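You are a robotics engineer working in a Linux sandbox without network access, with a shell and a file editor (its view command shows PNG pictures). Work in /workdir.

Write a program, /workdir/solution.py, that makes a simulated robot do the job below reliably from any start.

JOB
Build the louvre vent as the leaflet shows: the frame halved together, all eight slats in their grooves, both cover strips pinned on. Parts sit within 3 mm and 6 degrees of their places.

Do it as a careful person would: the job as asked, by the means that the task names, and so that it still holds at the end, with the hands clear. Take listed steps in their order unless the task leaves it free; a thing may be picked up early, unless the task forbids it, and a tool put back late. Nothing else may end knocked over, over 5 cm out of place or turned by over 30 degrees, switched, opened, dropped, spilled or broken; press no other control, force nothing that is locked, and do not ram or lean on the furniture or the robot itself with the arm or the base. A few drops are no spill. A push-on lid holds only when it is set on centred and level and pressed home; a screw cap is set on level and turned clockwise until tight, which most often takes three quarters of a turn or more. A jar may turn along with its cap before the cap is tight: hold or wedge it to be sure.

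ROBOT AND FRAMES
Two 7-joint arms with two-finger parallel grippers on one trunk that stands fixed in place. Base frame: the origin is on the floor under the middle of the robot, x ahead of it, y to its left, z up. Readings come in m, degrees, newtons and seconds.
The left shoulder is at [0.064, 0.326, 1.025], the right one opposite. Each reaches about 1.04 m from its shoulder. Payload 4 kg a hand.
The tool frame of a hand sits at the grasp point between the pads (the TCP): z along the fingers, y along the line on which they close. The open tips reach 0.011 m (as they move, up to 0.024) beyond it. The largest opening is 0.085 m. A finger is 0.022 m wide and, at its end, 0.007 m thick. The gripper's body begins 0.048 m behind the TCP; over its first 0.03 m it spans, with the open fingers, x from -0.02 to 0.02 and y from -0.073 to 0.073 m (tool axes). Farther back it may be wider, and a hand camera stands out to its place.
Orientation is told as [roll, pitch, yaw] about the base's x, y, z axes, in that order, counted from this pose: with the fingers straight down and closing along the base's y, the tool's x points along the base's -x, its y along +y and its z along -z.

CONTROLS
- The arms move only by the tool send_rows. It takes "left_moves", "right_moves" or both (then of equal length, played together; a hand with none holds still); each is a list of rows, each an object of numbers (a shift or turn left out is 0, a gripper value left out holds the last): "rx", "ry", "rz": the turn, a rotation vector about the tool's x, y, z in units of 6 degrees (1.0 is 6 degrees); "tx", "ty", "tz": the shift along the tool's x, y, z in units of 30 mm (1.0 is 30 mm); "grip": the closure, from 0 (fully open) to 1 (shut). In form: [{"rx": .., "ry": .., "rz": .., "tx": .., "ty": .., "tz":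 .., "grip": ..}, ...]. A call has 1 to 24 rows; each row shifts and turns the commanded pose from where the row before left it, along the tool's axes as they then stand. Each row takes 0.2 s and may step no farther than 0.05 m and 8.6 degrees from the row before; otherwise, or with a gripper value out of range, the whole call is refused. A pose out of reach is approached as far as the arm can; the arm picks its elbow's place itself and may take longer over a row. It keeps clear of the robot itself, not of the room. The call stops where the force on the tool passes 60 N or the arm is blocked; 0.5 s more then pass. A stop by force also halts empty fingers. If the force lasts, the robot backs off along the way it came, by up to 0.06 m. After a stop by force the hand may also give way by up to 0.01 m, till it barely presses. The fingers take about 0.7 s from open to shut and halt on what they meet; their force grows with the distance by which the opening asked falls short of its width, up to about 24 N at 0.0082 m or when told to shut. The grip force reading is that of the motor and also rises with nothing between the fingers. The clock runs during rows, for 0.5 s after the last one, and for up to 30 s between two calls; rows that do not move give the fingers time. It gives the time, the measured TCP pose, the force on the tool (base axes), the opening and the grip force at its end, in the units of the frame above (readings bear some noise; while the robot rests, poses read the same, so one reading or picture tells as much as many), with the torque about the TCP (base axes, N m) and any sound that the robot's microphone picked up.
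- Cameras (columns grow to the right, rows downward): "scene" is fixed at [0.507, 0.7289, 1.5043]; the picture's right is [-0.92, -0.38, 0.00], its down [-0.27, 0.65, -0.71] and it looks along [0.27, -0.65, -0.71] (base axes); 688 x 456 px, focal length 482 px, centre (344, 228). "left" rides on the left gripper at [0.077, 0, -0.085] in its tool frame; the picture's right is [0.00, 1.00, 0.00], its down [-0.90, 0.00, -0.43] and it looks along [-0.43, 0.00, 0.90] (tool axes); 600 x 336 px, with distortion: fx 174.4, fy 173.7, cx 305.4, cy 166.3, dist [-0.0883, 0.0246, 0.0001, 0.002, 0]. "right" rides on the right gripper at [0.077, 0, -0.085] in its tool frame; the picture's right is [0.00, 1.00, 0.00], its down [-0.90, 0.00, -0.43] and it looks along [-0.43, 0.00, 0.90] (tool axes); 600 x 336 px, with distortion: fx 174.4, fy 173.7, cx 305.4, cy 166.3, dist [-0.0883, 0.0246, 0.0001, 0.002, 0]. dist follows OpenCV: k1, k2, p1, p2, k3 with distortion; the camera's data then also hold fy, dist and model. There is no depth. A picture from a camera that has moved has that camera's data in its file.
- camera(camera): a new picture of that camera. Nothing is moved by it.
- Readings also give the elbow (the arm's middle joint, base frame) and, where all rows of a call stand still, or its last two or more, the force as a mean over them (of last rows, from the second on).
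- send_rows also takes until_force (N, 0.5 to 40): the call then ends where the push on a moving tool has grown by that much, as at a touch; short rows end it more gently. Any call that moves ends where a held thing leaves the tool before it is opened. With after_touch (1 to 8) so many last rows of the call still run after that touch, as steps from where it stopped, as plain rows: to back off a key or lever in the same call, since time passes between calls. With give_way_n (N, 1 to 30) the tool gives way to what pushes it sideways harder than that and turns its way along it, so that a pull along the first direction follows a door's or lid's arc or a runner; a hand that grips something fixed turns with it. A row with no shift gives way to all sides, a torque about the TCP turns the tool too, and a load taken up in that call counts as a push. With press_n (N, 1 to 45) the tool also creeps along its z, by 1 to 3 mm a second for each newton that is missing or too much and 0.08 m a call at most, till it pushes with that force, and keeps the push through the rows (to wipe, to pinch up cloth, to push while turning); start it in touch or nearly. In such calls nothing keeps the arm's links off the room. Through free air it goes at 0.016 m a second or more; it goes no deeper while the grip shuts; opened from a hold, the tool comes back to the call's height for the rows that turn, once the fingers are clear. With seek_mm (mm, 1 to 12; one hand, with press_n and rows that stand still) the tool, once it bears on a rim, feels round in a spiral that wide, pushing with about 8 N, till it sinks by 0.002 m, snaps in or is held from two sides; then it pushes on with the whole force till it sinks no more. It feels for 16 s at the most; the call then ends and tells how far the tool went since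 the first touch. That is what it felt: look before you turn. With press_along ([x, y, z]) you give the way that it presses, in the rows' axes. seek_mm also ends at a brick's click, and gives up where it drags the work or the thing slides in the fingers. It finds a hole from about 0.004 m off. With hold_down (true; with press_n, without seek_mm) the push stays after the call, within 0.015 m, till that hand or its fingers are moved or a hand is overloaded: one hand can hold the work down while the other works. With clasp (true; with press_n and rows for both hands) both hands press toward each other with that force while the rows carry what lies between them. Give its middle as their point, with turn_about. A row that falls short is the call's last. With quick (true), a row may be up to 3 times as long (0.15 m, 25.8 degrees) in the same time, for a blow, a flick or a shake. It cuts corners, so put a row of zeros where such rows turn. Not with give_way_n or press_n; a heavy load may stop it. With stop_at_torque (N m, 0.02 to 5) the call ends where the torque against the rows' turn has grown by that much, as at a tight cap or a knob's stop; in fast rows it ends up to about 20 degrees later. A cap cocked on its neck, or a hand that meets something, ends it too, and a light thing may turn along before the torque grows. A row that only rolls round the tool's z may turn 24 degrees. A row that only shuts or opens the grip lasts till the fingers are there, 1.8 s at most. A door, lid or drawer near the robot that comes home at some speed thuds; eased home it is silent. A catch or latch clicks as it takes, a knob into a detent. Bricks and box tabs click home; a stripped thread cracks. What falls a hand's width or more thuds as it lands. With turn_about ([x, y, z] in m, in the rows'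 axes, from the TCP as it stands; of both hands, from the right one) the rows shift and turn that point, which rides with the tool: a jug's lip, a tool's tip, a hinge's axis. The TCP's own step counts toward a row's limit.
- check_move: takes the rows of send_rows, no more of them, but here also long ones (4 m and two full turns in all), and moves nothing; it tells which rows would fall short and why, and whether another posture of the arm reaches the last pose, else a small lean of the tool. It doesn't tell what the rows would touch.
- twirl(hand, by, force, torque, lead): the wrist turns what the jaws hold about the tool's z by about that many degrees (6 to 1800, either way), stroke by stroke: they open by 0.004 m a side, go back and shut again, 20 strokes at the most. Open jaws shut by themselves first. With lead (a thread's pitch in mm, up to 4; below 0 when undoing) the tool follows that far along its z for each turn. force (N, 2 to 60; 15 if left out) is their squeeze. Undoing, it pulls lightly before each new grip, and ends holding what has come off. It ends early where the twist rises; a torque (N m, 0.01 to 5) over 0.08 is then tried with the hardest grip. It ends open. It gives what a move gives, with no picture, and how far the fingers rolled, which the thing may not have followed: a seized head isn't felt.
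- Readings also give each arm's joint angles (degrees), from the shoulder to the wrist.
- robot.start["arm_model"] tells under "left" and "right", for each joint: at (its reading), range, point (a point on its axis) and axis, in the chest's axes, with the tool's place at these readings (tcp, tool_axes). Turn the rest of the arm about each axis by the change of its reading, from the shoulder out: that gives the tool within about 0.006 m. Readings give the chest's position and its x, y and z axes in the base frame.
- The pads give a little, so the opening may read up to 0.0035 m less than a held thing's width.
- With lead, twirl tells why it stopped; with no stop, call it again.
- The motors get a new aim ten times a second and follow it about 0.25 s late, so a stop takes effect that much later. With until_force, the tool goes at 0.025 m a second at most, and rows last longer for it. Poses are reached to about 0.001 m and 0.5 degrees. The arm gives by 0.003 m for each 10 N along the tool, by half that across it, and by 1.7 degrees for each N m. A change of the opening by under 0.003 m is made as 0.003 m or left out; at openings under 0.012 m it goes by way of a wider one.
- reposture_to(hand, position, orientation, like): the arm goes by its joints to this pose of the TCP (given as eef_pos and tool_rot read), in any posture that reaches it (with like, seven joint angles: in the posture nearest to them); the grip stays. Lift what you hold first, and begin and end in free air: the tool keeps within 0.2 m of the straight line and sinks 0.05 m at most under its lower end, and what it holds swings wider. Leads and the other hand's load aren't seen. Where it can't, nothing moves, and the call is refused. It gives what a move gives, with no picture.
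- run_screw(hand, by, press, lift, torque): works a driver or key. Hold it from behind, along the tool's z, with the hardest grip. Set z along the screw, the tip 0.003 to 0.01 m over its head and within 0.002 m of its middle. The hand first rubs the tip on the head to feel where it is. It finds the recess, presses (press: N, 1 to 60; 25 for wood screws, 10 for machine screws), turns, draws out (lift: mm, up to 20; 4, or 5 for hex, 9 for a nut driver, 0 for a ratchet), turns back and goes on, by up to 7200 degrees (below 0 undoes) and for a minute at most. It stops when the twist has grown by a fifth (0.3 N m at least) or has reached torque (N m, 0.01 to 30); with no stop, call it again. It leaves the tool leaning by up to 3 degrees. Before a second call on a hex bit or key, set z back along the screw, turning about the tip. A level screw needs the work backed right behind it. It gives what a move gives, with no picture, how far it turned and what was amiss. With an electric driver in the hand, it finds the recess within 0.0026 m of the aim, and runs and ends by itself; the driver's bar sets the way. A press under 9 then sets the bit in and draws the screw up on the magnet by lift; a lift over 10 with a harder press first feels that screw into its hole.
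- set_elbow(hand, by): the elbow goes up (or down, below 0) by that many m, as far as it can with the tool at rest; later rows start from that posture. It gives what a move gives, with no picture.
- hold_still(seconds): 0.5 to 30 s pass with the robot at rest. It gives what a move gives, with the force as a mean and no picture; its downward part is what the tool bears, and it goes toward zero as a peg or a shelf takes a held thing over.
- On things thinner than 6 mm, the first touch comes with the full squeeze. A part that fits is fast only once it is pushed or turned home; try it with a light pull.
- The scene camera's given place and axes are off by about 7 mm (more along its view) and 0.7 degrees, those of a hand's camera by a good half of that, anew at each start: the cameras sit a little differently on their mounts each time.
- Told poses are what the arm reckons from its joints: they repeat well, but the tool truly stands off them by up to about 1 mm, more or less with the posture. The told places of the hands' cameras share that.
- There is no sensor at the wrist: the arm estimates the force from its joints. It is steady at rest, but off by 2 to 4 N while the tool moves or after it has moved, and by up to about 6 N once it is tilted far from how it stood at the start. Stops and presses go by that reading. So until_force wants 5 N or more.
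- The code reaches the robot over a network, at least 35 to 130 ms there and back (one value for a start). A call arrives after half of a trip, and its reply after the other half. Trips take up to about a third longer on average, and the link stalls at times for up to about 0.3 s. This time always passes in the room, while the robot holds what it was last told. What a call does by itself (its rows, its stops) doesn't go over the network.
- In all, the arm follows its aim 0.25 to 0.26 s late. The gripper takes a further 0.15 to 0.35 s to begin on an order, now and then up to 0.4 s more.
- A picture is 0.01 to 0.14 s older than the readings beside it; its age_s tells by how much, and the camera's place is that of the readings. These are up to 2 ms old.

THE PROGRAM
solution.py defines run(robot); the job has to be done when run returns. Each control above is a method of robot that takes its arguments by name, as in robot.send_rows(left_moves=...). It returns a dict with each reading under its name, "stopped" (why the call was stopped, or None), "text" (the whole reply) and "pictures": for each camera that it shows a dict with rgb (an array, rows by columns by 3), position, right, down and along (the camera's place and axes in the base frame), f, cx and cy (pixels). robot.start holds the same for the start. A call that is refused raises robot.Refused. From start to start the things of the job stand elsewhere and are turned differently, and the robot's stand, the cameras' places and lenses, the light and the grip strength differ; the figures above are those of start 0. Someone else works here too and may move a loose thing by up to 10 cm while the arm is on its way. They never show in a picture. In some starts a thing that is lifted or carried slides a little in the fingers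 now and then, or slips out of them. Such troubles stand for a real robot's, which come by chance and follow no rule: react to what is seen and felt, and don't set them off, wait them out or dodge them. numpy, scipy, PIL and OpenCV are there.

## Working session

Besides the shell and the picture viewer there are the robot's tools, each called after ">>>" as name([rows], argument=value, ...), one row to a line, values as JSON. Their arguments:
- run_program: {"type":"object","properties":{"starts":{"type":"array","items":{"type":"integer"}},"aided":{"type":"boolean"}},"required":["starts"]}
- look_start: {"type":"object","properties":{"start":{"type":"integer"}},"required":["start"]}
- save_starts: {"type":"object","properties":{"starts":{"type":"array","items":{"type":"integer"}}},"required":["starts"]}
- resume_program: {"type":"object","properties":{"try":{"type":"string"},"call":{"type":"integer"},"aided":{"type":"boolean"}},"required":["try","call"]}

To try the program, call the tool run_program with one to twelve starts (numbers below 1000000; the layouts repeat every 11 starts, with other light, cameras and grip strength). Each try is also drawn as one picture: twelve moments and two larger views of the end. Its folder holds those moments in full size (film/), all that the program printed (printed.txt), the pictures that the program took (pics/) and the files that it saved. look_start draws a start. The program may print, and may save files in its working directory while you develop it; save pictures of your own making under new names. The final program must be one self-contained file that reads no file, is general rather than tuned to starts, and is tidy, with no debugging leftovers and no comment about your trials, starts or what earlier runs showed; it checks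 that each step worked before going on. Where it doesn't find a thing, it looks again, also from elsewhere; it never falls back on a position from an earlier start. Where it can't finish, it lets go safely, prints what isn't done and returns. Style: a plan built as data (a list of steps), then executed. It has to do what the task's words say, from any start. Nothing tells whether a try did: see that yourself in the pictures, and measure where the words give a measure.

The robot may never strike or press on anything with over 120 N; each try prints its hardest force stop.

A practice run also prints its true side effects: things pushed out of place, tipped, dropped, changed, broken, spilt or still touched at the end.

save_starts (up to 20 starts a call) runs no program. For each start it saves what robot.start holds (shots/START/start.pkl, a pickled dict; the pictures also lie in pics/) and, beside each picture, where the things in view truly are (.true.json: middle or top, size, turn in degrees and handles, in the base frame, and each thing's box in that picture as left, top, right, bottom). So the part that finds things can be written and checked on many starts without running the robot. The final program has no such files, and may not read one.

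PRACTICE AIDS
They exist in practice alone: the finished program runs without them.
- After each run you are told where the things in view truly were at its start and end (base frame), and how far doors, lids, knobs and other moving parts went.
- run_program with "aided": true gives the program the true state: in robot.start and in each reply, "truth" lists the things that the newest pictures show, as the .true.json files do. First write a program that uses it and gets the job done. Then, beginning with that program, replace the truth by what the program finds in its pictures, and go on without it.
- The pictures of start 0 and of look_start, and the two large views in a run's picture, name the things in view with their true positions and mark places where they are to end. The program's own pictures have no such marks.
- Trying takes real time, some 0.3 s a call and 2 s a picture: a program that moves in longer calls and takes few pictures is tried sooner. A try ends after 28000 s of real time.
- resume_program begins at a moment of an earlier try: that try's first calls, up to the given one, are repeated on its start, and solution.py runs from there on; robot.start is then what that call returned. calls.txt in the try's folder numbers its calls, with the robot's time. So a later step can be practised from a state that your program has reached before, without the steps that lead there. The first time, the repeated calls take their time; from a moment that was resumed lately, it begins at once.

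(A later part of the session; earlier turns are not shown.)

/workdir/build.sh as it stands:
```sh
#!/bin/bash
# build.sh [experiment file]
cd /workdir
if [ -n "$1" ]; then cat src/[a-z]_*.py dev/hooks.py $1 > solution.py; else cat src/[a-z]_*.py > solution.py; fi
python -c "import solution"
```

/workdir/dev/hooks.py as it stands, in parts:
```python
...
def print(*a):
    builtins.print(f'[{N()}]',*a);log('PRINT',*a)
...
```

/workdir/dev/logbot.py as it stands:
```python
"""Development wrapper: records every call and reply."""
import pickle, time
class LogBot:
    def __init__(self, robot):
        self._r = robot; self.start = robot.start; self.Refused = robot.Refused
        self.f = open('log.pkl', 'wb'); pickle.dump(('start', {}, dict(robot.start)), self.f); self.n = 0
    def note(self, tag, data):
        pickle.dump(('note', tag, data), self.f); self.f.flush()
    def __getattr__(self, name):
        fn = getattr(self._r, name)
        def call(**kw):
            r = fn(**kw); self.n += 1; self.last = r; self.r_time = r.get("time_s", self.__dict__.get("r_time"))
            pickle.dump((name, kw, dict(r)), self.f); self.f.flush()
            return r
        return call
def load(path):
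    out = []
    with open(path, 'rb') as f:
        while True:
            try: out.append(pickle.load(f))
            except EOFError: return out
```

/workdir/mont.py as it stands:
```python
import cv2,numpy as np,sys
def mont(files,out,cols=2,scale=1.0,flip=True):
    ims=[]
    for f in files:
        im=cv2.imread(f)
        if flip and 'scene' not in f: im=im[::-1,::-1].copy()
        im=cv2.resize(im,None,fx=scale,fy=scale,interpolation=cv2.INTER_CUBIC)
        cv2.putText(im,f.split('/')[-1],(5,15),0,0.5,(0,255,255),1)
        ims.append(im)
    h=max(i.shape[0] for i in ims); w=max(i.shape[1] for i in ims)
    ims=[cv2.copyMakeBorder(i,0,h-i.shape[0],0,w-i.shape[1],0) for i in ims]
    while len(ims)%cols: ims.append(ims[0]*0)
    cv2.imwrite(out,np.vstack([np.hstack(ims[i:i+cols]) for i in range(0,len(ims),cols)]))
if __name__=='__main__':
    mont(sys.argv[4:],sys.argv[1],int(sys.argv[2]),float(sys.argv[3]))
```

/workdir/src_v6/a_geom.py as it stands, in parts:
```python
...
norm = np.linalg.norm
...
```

View /workdir/v/c.png

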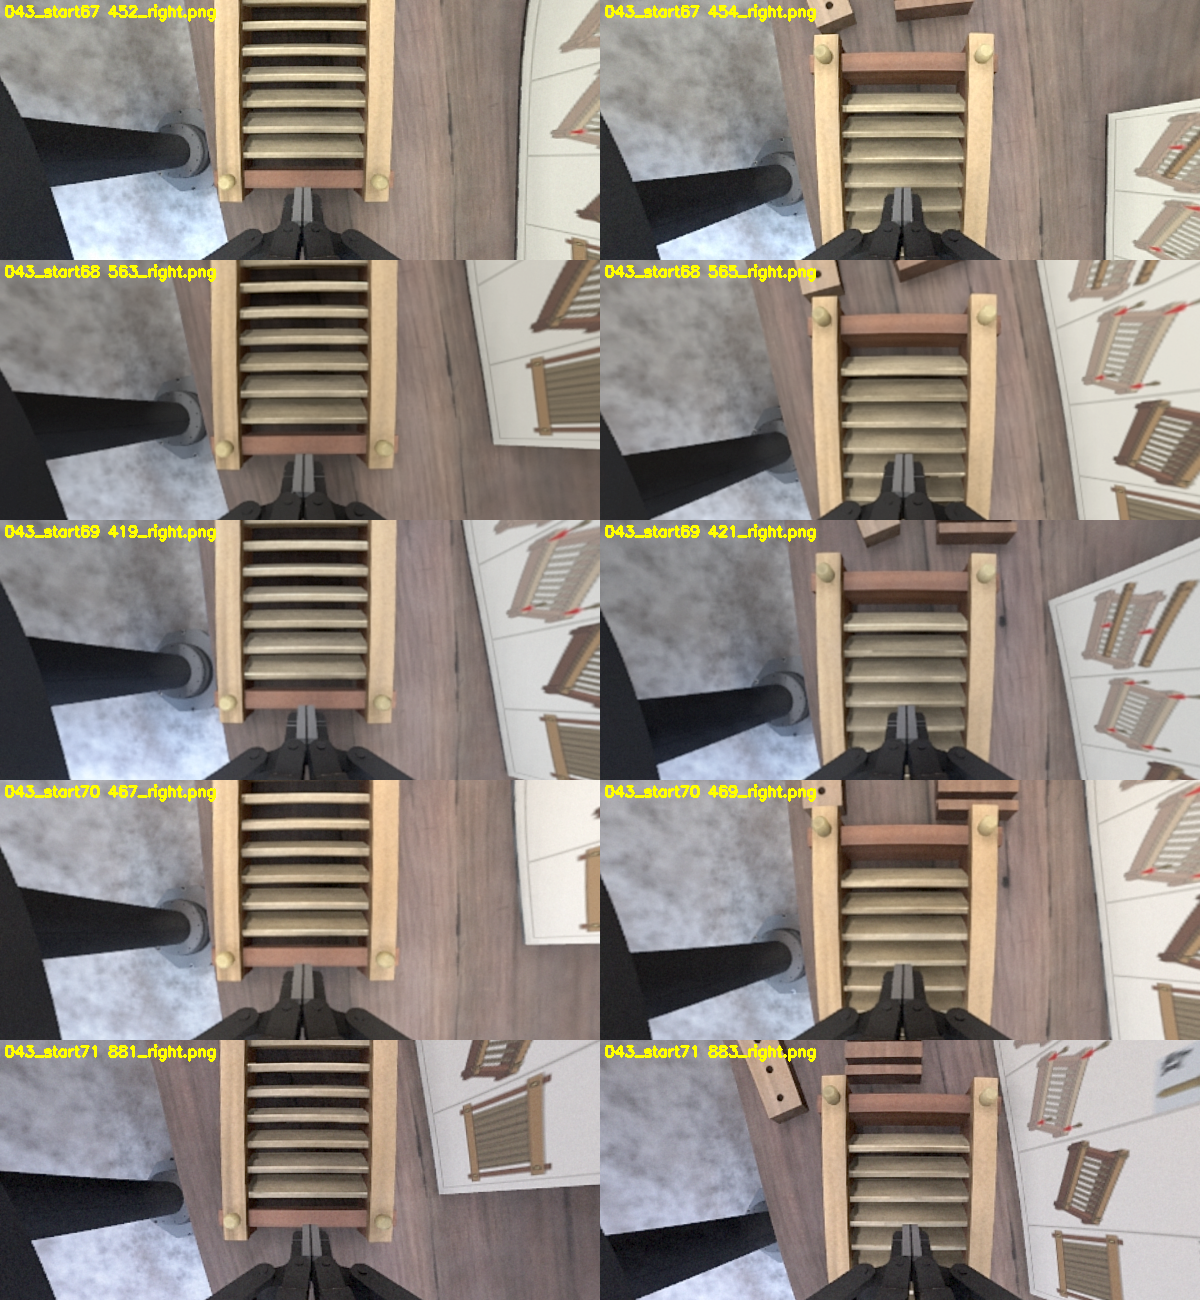

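View /workdir/v/b.png

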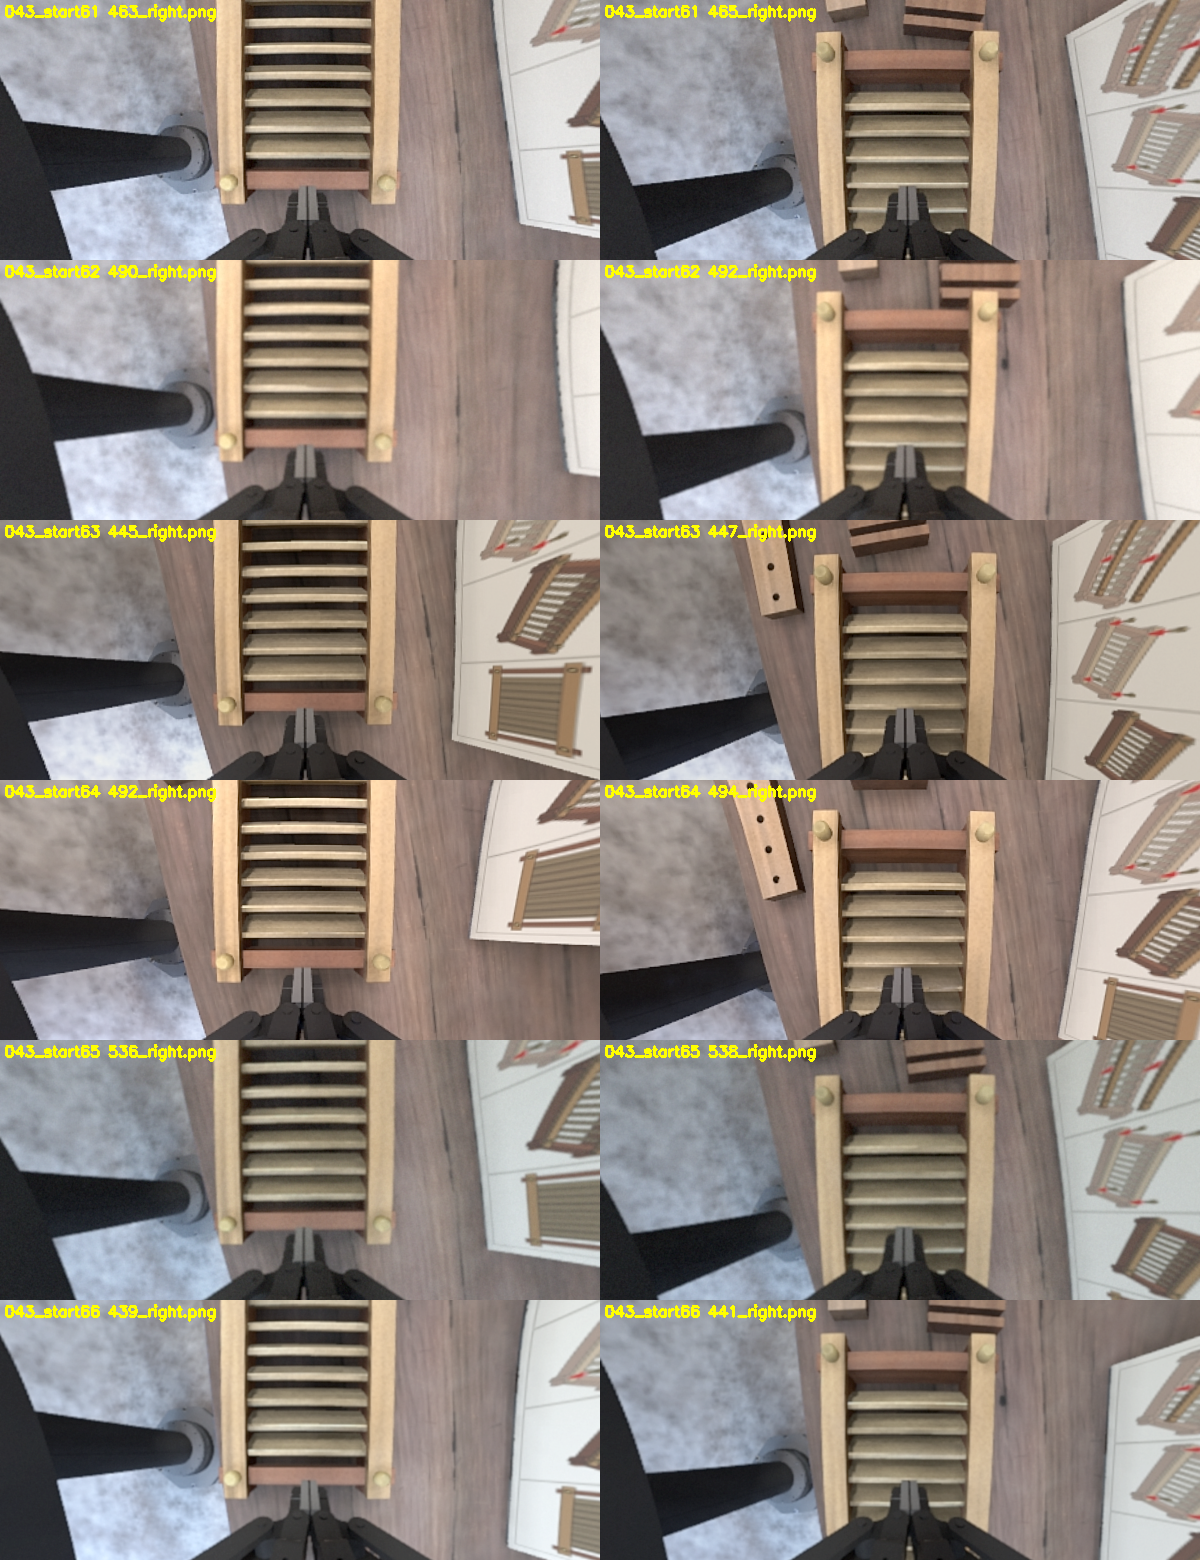

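```bash
cd /workdir && cat > dev/tol043.txt <<'E'
61 .742 .010 .584 .034 .684 .160 .742 .010 .642 -.116 .584 .034 .646 -.078 .651 -.050 .657 -.021 .660 .008 .664 .036 .669 .065 .673 .093 .678 .122 .605 .173 .563 -.104
62 .732 .036 .573 .052 .666 .183 .733 .037 .639 -.095 .573 .052 .642 -.057 .645 -.028 .648 .0 .651 .029 .655 .058 .658 .087 .659 .116 .662 .145 .586 .191 .559 -.088
63 .781 -.014 .624 .018 .730 .139 .781 -.014 .674 -.136 .624 .018 .683 -.098 .688 -.070 .693 -.041 .699 -.013 .705 .016 .711 .044 .717 .072 .722 .101 .652 .155 .596 -.119
64 .790 -.013 .633 .019 .740 .140 .791 -.013 .684 -.134 .634 .019 .692 -.097 .696 -.068 .702 -.040 .710 -.012 .714 .017 .720 .045 .726 .074 .732 .102 .662 .156 .605 -.118
65 .750 -.016 .594 .017 .701 .138 .751 -.016 .643 -.137 .594 .018 .652 -.099 .656 -.071 .663 -.043 .669 -.014 .674 .014 .681 .043 .687 .071 .693 .099 .622 .154 .565 -.120
66 .731 .032 .572 .048 .665 .179 .732 .032 .638 -.099 .572 .048 .641 -.061 .644 -.032 .647 -.003 .649 .026 .652 .055 .655 .083 .658 .112 .661 .141 .585 .187 .559 -.091
67 .742 .011 .583 .034 .683 .161 .742 .011 .643 -.116 .584 .034 .647 -.078 .651 -.050 .655 -.021 .660 .008 .664 .037 .668 .065 .672 .094 .677 .123 .604 .173 .563 -.105
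68 .752 -.013 .595 .019 .702 .140 .752 -.013 .645 -.134 .595 .019 .653 -.097 .658 -.068 .666 -.040 .669 -.011 .677 .017 .682 .045 .687 .074 .694 .102 .623 .156 .567 -.118
69 .732 .033 .573 .050 .667 .180 .732 .032 .638 -.098 .573 .050 .641 -.060 .644 -.031 .647 -.002 .650 .027 .654 .055 .656 .084 .660 .113 .662 .142 .588 .189 .558 -.089
70 .734 .037 .574 .049 .665 .183 .734 .038 .643 -.096 .575 .050 .645 -.058 .647 -.029 .649 -.001 .653 .028 .655 .057 .657 .086 .659 .115 .662 .144 .586 .189 .563 -.090
71 .792 -.016 .635 .017 .742 .138 .792 -.017 .684 -.136 .635 .018 .691 -.099 .697 -.070 .704 -.042 .710 -.014 .715 .015 .722 .043 .728 .071 .734 .100 .664 .155 .606 -.119
E
cat > dev/tol.py <<'E'
import sys,numpy as np
model=np.array([(80,0),(-80,0),(0,140),(80,0),(0,-140),(-80,0)]+[(0,29*(i-3.5)) for i in range(8)]+[(-80,140),(-80,-140)],float)
names='far near end1 strip1 end2 strip2'.split()+[f'slat{8-i}' for i in range(8)]+['pin4','pin3']
for l in open(sys.argv[1]):
    v=l.split();p=1000*np.array(v[1:],float).reshape(-1,2)
    a,b=model-model.mean(0),p-p.mean(0)
    th=np.arctan2((a[:,0]*b[:,1]-a[:,1]*b[:,0]).sum(),(a*b).sum())
    R=np.array([[np.cos(th),-np.sin(th)],[np.sin(th),np.cos(th)]])
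    e=b@R-a; n=np.linalg.norm(e,axis=1); n0=np.linalg.norm(e-e[0],axis=1)
    print(v[0],'heading %.1f'%np.degrees(th),'worst off best fit %.1f mm (%s)'%(n.max(),names[n.argmax()]),'worst relative to far side %.1f'%n0.max())
E
python dev/tol.py dev/tol043.txt; cat dev/hooks.py | head -80; cat lg
```

```text
61 heading -8.7 worst off best fit 1.3 mm (slat8) worst relative to far side 1.5
62 heading -5.6 worst off best fit 1.3 mm (slat3) worst relative to far side 1.4
63 heading -11.5 worst off best fit 1.0 mm (slat8) worst relative to far side 1.0
64 heading -11.6 worst off best fit 1.3 mm (slat5) worst relative to far side 1.6
65 heading -11.9 worst off best fit 1.2 mm (strip2) worst relative to far side 1.2
66 heading -5.5 worst off best fit 1.2 mm (strip1) worst relative to far side 1.2
67 heading -8.3 worst off best fit 1.0 mm (end2) worst relative to far side 1.6
68 heading -11.6 worst off best fit 1.5 mm (slat5) worst relative to far side 1.7
69 heading -6.1 worst off best fit 1.0 mm (slat1) worst relative to far side 1.4
70 heading -4.6 worst off best fit 1.5 mm (slat6) worst relative to far side 2.1
71 heading -12.1 worst off best fit 1.2 mm (strip1) worst relative to far side 1.8


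# ================================================================ development hooks
import sys, pickle, os, time, traceback, builtins
sys.path.insert(0,'/workdir/dev')
from logbot import LogBot
np.set_printoptions(precision=2,suppress=True,linewidth=200)
BOT=[None];JOB=[None];QUIET=[False]
SHAPES=dict(FAR_SIDE=FAR_SIDE,NEAR_SIDE=NEAR_SIDE,END=END,STRIP=STRIP,SLAT=SLAT,PIN=PIN,BLOCK=BLOCK,RACK=RACK,FRAME=FRAME,LEAFLET=LEAFLET)
def N():return BOT[0].n if BOT[0] else 0
def log(*a):
    if QUIET[0]:return
    with open('dev.txt','a') as f:builtins.print(f'[{N()}]',*a,file=f)
def print(*a):
    builtins.print(f'[{N()}]',*a);log('PRINT',*a)
def bright(view,scale=1.5):
    im=(255*(view.lens['rgb']/255.)**.75).astype(np.uint8)[...,::-1];return cv2.resize(im,None,fx=scale,fy=scale,interpolation=cv2.INTER_CUBIC)
def dot(im,u,c,scale,r=9):cv2.circle(im,tuple(((u+.5)*scale*8-4).astype(int)),r,c,-1,cv2.LINE_AA,3)
def draw(view,parts,loose,scale=1.5,reach=2):
    im=bright(view,scale)
    c,_=cv2.findContours(cv2.resize(view.free,None,fx=scale,fy=scale,interpolation=0),cv2.RETR_LIST,cv2.CHAIN_APPROX_NONE);cv2.drawContours(im,c,-1,(255,128,0),1)
    for p in [p for p in loose if len(shown_edges(view,p))]:
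        m=Match(view,p,parts,reach)
        if not len(m.edges):continue
        e,P,_=m.misfit()
        for u,w,ee in zip(view.project(P),m.weight,e):dot(im,u,(0,255,0) if w>.3 and abs(ee)<1 else (0,0,255),scale)
    return im[::-1,::-1].copy()
def overlay(v,shape,pose):
    im=bright(v,1);r=shape.skin;r=r[np.cross(r[:,3:6],r[:,6:9]).any(1)]
    for u in v.project(carry(inv(v.camera)@v.warp@pose,r[:,:3])):dot(im,u,(255,0,0),1,3 if shape is PIN else 8)
    return im[::-1,::-1]
KEY={FAR_SIDE:'far',NEAR_SIDE:'near',END:'vent end',STRIP:'strip',SLAT:'slat',PIN:'pin'}
def true_error(shape,pose,T=None):
    T=T or (getattr(BOT[0],'last',{}) or {}).get('truth') or []
    c=(pose@shape.axes)[:3,3];E=[(np.array(t['centre'])*1000-c,t) for t in T if KEY.get(shape,'?') in t['name']]
    if not E:return ''
    e,t=min(E,key=lambda e:norm(e[0]));return f"TRUE {(e@pose[:3,:3]).round(1)}"+(f" BIG at {t['centre']} yaw {t['yaw']} tilt {t.get('tilt')}" if norm(e)>2.5 else '')
_fit=fit
def fit(views,loose,parts,*a,**k):
    before={p:p.pose for p in loose};tally=_fit(views,loose,parts,*a,**k)
    if QUIET[0]:return tally
    if len(views)<3:cv2.imwrite(f'fit{N():04d}.jpg',np.vstack([draw(v,parts,loose) for v in views]))
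    v=views[-1];log('fit',v.hand.name,len(views),'warp',untwist(inv(v.camera)@v.warp@v.camera),a[:1])
    if len(views)>2:return tally
    for p in loose:
        held=p is v.hand.load
        log('      ',p.name,'HELD' if held else '',untwist(inv(before[p])@p.pose),tally[p].astype(int).tolist(),'' if confirmed(tally[p]) or p.shape is FRAME else 'missed',true_error(p.shape,inv(v.warp)@p.pose if held else p.pose))
    return tally
_search=search
def search(views,shape,known,table,spots,rng,upright=False):
    t=time.time();pose,share=_search(views,shape,known,table,spots,rng,upright)
    if QUIET[0]:return pose,share
    T=[t for v in views for t in getattr(v,'truth',None) or []]
    if KEEP and shape in SHAPES.values():
        with open(f'case{N():04d}_{len(spots)}.pkl','wb') as f:Saver(f).dump((views,shape,known,table,spots[:2000].mean(0),spots[:2000].std(0),len(spots),upright,T))
    log('SEARCH',len(views),len(spots),'share %.2f'%share,(pose@shape.axes)[:3,3],'tilt %.0f'%tilt(pose),'%.0fs'%(time.time()-t),true_error(shape,pose,T))
    ims=[overlay(v,shape,pose) for v in views[-6:]];ims+=[ims[0]*0]*(len(ims)%2)
    cv2.imwrite(f'search{N():04d}_{int(t)%1000}.jpg',np.vstack([np.hstack(ims[i:i+2]) for i in range(0,len(ims),2)]));return pose,share
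def traced(cls,name,show=lambda r:r):
    f=getattr(cls,name)
    def g(self,*a,**k):
        t=time.time();r=f(self,*a,**k);log(name.upper(),show(r),*(['%.0fs'%(time.time()-t)] if time.time()-t>5 else []));return r
    setattr(cls,name,g)
traced(Job,'note_grip',lambda r:'%.1f'%r);traced(Job,'press',lambda r:'%.1f'%r);traced(Job,'side_errors');traced(Job,'stands_ready');traced(Job,'sink',lambda r:r if r is None else r[:2,3]);traced(Job,'drag')
traced(Hand,'ease');traced(Hand,'rub');traced(Hand,'feel',lambda r:'%.1f'%r);traced(Hand,'can_follow');traced(Job,'seated')
traced(Job,'choose_pinch',lambda r:(r[0].name,round(r[1].merit,1),r[1].width,r[1].opening,untwist(r[1].approach@DOWN),untwist(r[1].hold@DOWN)))
traced(Job,'choose_route',lambda r:r and [l.pose[:3,3].round() for l in r])
_view=Hand.view
def _v(self):
    v=_view(self);v.truth=BOT[0].last.get('truth');return v
Hand.view=_v
_move=Hand.move
def _logged(self,*goals,**kw):
    s=_move(self,*goals,**kw)
    log('  move',self.name,self.pose[:3,3].round(1),'err',(self.pose-self.warp@goals[-1])[:3,3],'F',self.force,'w %.1f'%self.width,'st %d'%self.stretch(self.pose),s or '')
    return s
Hand.move=_logged
DROPS={};KEEP=[]
_send=Hand.send
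def _dropping(self,rows,**o):
#!/bin/bash
# lg RUN from to [all]
f=/workdir/runs/$1/dev.txt
if [ "$4" = all ]; then pat='^$'; elif [ "$4" = fits ]; then pat='  move\|   frame'; else pat='  move\|   frame\|   end . \+\[\|far side \+\[\|near side \+\[\|^[^ ]* fit \|====\|SEATED True\|EASE True'; fi
awk -F'[][]' -v a=$2 -v b=$3 '$2>=a && $2<=b' $f | grep -v "$pat" | cut -c1-${W:-160}
```

View /workdir/v/a.png

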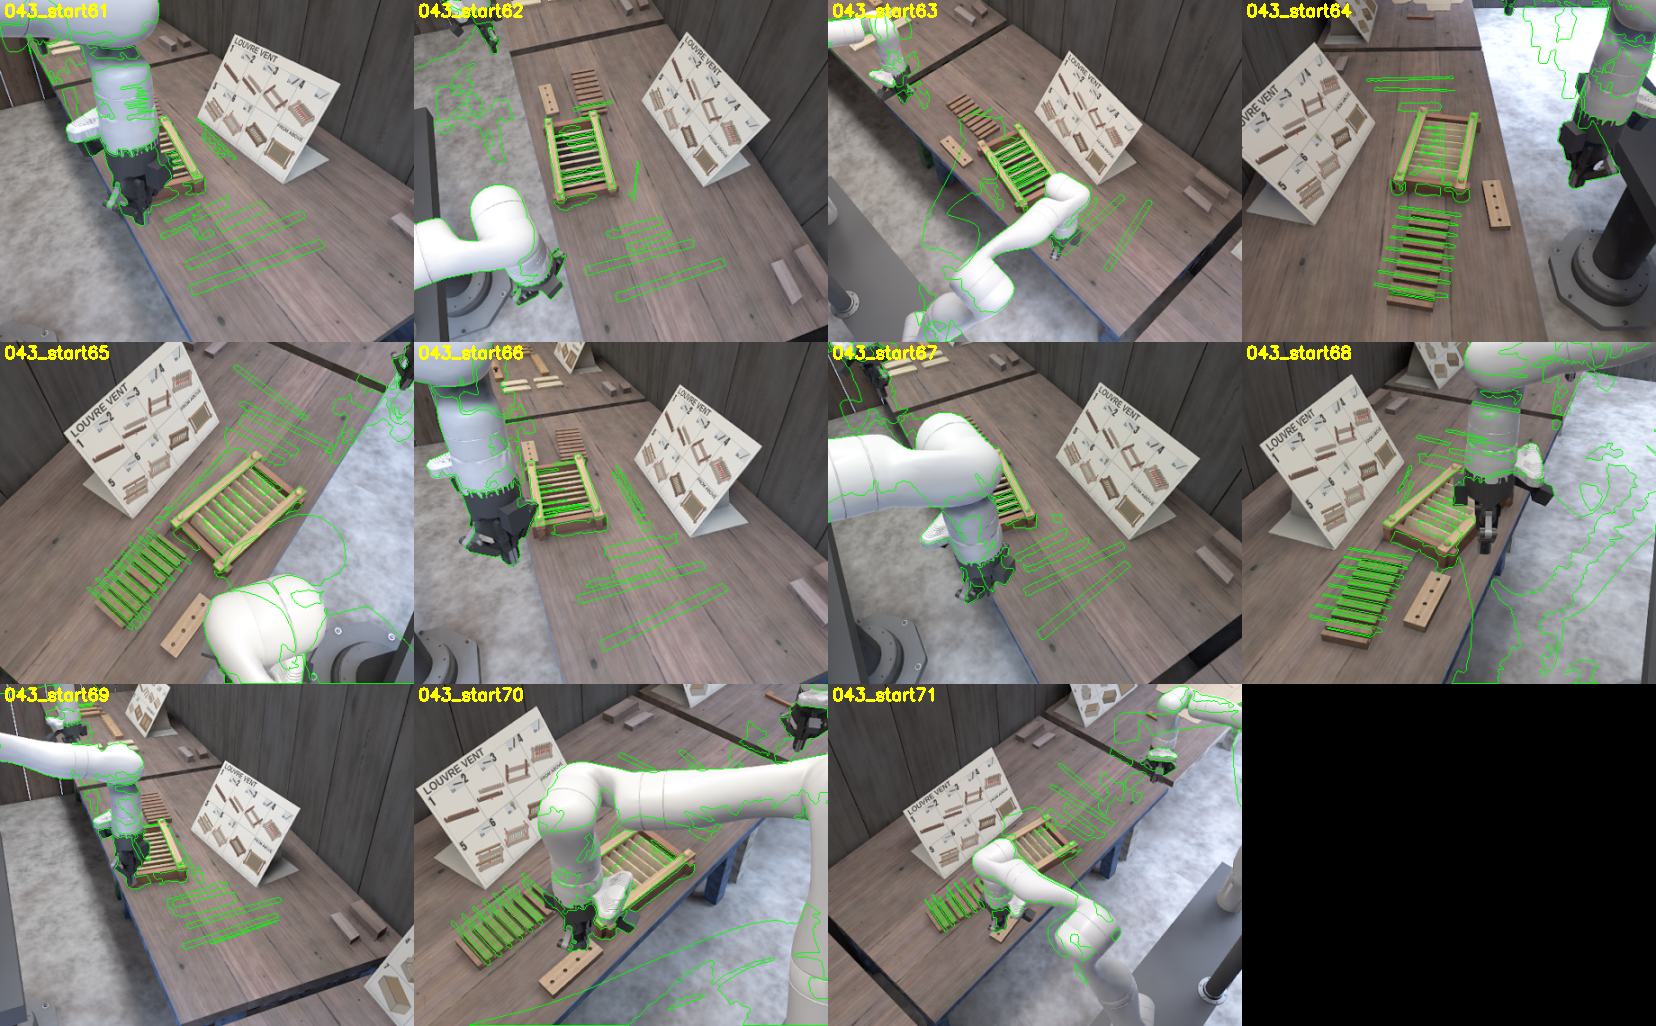

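```bash
cd /workdir && cat runs/043_start71/printed.txt; ls runs/043_start71/pics/*.png | sed 's/.*\///' | tr '\n' ' '; echo; grep -n camera runs/043_start71/calls.txt | awk '{print $1,$2}' | sed 's/^[0-9]*://' | tr '\n' ';'; sed -n 80,200p dev/hooks.py; cat dev/full.py
```

```text
cover strip 2: the holes of the cover strip 2 are not over those of the frame
cover strip 2: the holes of the cover strip 2 are not over those of the frame
cover strip 2: the cover strip 2 is not where it was
cover strip 2: the holes of the cover strip 2 are not over those of the frame
cover strip 2: the holes of the cover strip 2 are not over those of the frame
cover strip 2: the holes of the cover strip 2 are not over those of the frame
pin 1: the pin 1 is not home
pin 1: the pin 1 is not home
pin 1: the pin 1 is not home
The louvre vent is built.
000_left.png 000_right.png 000_scene.png 005_right.png 007_right.png 010_right.png 012_right.png 015_right.png 019_left.png 021_left.png 024_left.png 026_left.png 039_right.png 046_right.png 051_right.png 054_right.png 061_right.png 066_right.png 069_right.png 071_right.png 074_right.png 080_right.png 085_right.png 099_right.png 101_right.png 104_right.png 110_right.png 116_right.png 118_right.png 120_right.png 123_right.png 128_right.png 133_right.png 147_right.png 149_right.png 153_left.png 158_left.png 167_left.png 169_left.png 175_left.png 183_left.png 185_left.png 190_left.png 198_left.png 201_left.png 206_left.png 214_left.png 216_left.png 222_left.png 229_left.png 232_left.png 237_left.png 245_left.png 247_left.png 252_left.png 260_left.png 262_left.png 268_left.png 275_left.png 279_right.png 281_right.png 283_right.png 285_right.png 287_right.png 292_right.png 298_right.png 300_right.png 305_right.png 310_right.png 312_right.png 318_right.png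 323_right.png 325_right.png 328_left.png 330_left.png 332_left.png 335_left.png 337_left.png 340_right.png 342_right.png 345_right.png 347_right.png 349_right.png 351_right.png 356_right.png 362_right.png 364_right.png 369_right.png 374_right.png 376_right.png 381_right.png 386_right.png 388_right.png 394_right.png 399_right.png 402_left.png 408_left.png 514_right.png 516_right.png 518_right.png 520_right.png 523_right.png 539_right.png 626_right.png 628_right.png 630_right.png 633_right.png 635_right.png 651_right.png 740_right.png 742_right.png 744_right.png 746_right.png 748_right.png 765_right.png 790_left.png 796_left.png 820_left.png 826_left.png 850_left.png 856_left.png 881_right.png 883_right.png 
4 7.3;6 9.6;8 12.6;10 16.1;12 19.5;15 25.9;17 29.3;19 32.3;21 35.1;31 65.8;37 71.1;42 74.9;44 77.5;50 83.4;55 87.3;57 89.3;59 91.3;61 95.6;66 104.0;70 110.6;82 130.8;84 132.8;86 135.1;92 140.7;97 145.4;99 147.4;101 149.5;103 154.0;108 161.1;112 167.4;124 185.9;126 188.0;129 194.8;134 201.2;141 214.0;143 218.3;148 225.9;155 239.3;157 243.6;162 250.8;169 263.5;171 268.0;176 275.6;183 288.4;185 292.7;190 300.7;197 312.8;199 317.4;204 325.9;211 338.2;213 343.1;218 351.8;225 364.4;227 368.9;232 378.4;239 391.4;242 398.4;244 400.5;246 402.7;248 404.7;250 409.2;255 418.0;260 422.0;262 425.8;267 434.3;272 438.3;274 439.9;279 445.2;284 449.4;286 450.9;289 458.1;291 460.4;293 464.0;295 467.5;297 470.1;300 488.9;302 491.6;304 495.1;306 499.0;308 501.8;310 512.9;315 518.5;320 522.5;322 524.0;327 529.3;332 533.3;334 534.8;339 540.2;344 544.1;346 545.6;351 550.9;356 555.0;359 562.1;365 570.1;468 665.3;470 667.6;472 671.2;474 674.7;476 677.3;492 699.5;577 783.7;579 786.4;581 790.1;583 793.8;585 796.5;601 818.3;688 904.1;690 906.3;692 909.4;694 913.2;696 916.0;712 939.5;737 970.5;743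 978.3;766 1000.5;772 1010.1;795 1031.6;801 1039.1;826 1065.2;828 1067.1;def _dropping(self,rows,**o):
    if self.load and DROPS.get(self.load.name) and len(rows)>5 and not o:
        share=DROPS[self.load.name].pop(0)
        if share is not None:
            k=max(2,int(len(rows)*share));rows=[dict(r) for r in rows[:k+1]];rows[k-2]['grip']=1-(self.width+12)/85
            self.robot.send_rows(**{f'{self.name}_moves':rows})
            self.read(self.robot.send_rows(**{f'{self.name}_moves':[{'grip':1}]}),anchor=True)
            log('INJECTED DROP',self.pose[:3,3].round());rows=[{'grip':1}]
    return _send(self,rows,**o)
Hand.send=_dropping
class Saver(pickle.Pickler):
    def persistent_id(s,o):
        if isinstance(o,Shape):return next(k for k,v in SHAPES.items() if v is o)
        if o is BOT[0]:return 'BOT'
        if isinstance(o,type) and o.__name__ in('Job','Hand','Part','View'):return o.__name__
class Loader(pickle.Unpickler):
    def persistent_load(s,k):return BOT[0] if k=='BOT' else globals()[k]
def save(job,tag=''):
    with open(f'state{N():04d}.pkl','wb') as f:Saver(f).dump(job)
    log('====',tag)
def upgrade(job):
    if not hasattr(job,'leaflet'):job.leaflet=Part('leaflet',LEAFLET,shift(980,0,740));job.parts.append(job.leaflet)
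    for p in job.parts:p.__dict__.setdefault('misses',0);p.__dict__.setdefault('fumbles',0)
    job.__dict__.setdefault('edge',518)
    return job
def begin(robot,path=None):
    BOT[0]=LogBot(robot)
    if not path:JOB[0]=Job(BOT[0]);return JOB[0]
    JOB[0]=upgrade(Loader(open(path,'rb')).load());BOT[0].n=int(path[-8:-4]);return JOB[0]
def saving(plan):
    def wrap(name,f):
        def g(job,*a):
            log('---- begin',name);f(job,*a);job.done.add(name);save(job,name)
        return g
    return [(name,wrap(name,f),*a) for name,f,*a in plan]
def verdict(job):
    """Compares the truth of the last pictures with the leaflet."""
    T={}
    for y in(-170,0):
        job.view_from(job.right,job.span(y)@shift(z=130)@stance(-90,-20))
        for t in BOT[0].last.get('truth') or []:T[t['name'],tuple(t['centre'])]=t
    T=list(T.values());job.park(job.right)
    if not T:return
    F=job.near.pose@shift(80);want=[(FAR_SIDE,F@shift(80)),(NEAR_SIDE,F@shift(-80))]+[(END,F@shift(y=y)) for y in(-140,140)]+[(SLAT,F@shift(y=y)@SEAT) for y in SLAT_ROW]+[(STRIP,F@shift(x,0,44)) for x in(-80,80)]+[(PIN,F@shift(x,y,30)) for x in(-80,80) for y in(-140,140)]
    out=[]
    for sh,p in want:
        c=(p@sh.axes)[:3,3];d=[norm(np.array(t['centre'])*1000-c) for t in T if KEY[sh] in t['name']];out.append('%.1f'%min(d) if d and min(d)<25 else '?')
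    print('VERDICT',' '.join(out))
def run_plan(robot,path=None,plan=PLAN,check=True):
    return go(begin(robot,path),plan,check)
def go(job,plan=PLAN,check=True):
    try:
        execute(job,saving(plan),(Trouble,BOT[0].Refused))
        if check and 'withdrawing' in job.done:verdict(job)
    except Exception:print(traceback.format_exc()[-1500:])
    return job
def run(robot):
    KEEP.append(1)
    run_plan(robot)
```

```bash
cd /workdir && d=runs/043_start71/pics; python mont.py v/a.png 3 1 $d/300_right.png $d/305_right.png $d/310_right.png $d/312_right.png $d/318_right.png $d/323_right.png $d/325_right.png $d/356_right.png $d/362_right.png $d/374_right.png $d/386_right.png $d/399_right.png; python mont.py v/b.png 3 1 $d/402_left.png $d/408_left.png $d/514_right.png $d/520_right.png $d/539_right.png $d/626_right.png $d/651_right.png $d/740_right.png $d/765_right.png
```

```text
(no output)
```

View /workdir/v/a.png

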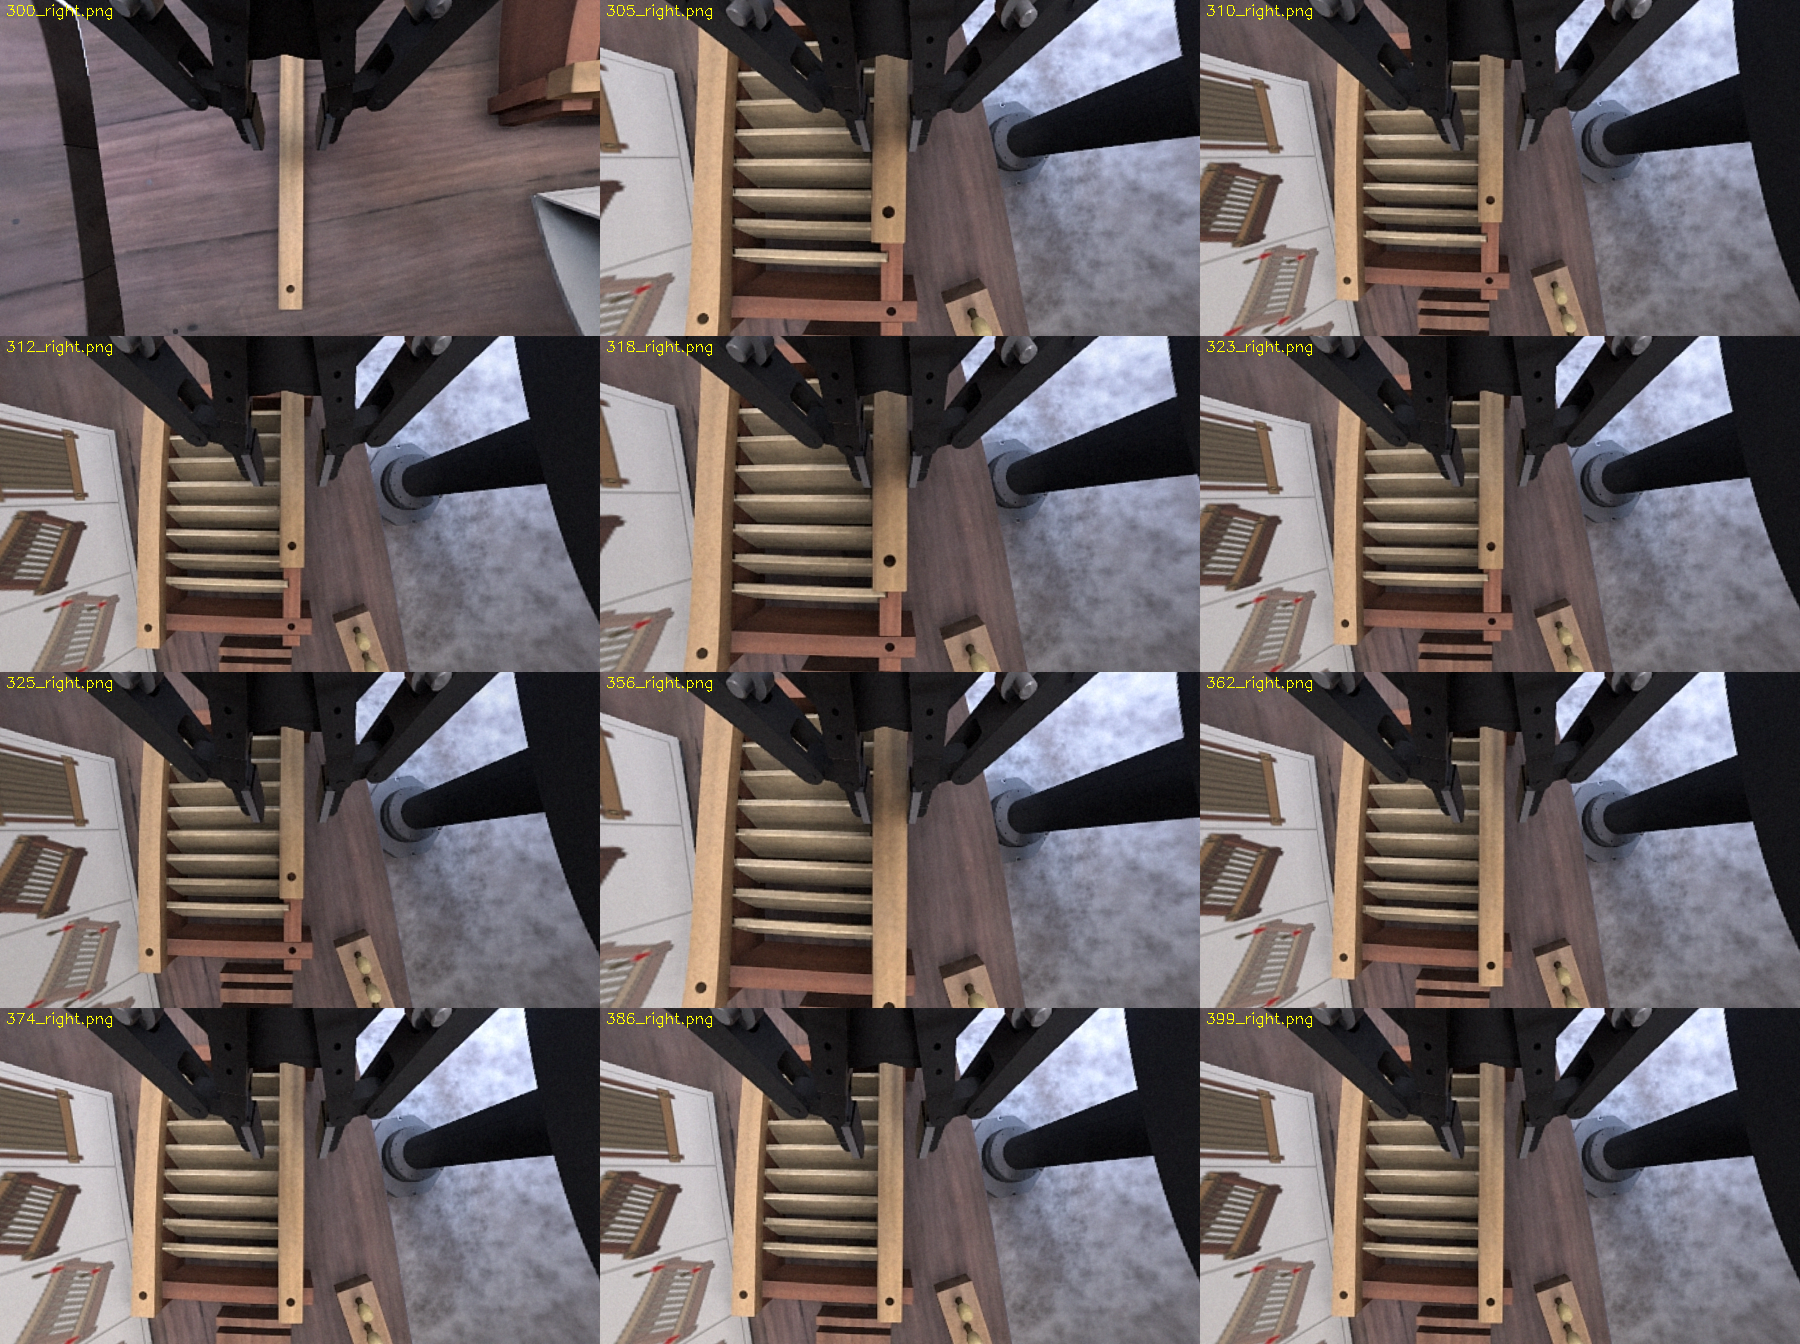

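View /workdir/v/b.png

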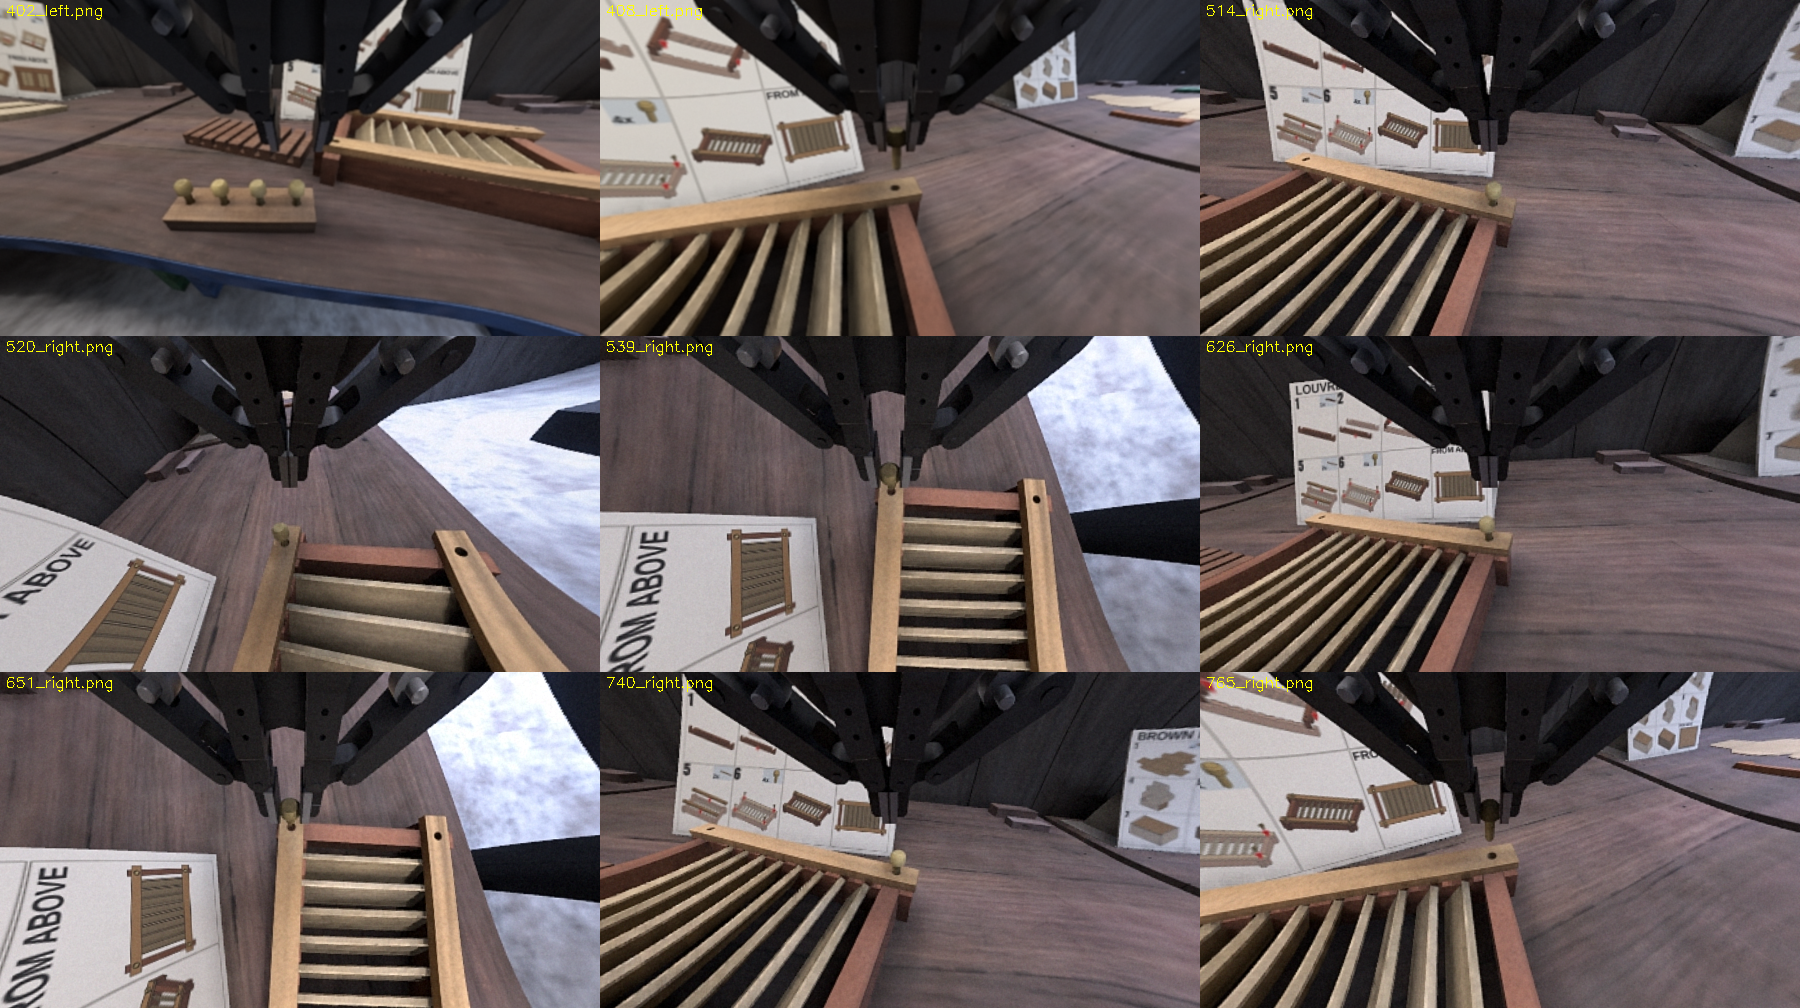

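```bash
cd /workdir && cp -r src src_v7 && ./build.sh dev/full.py
```

```text
(no output)
```

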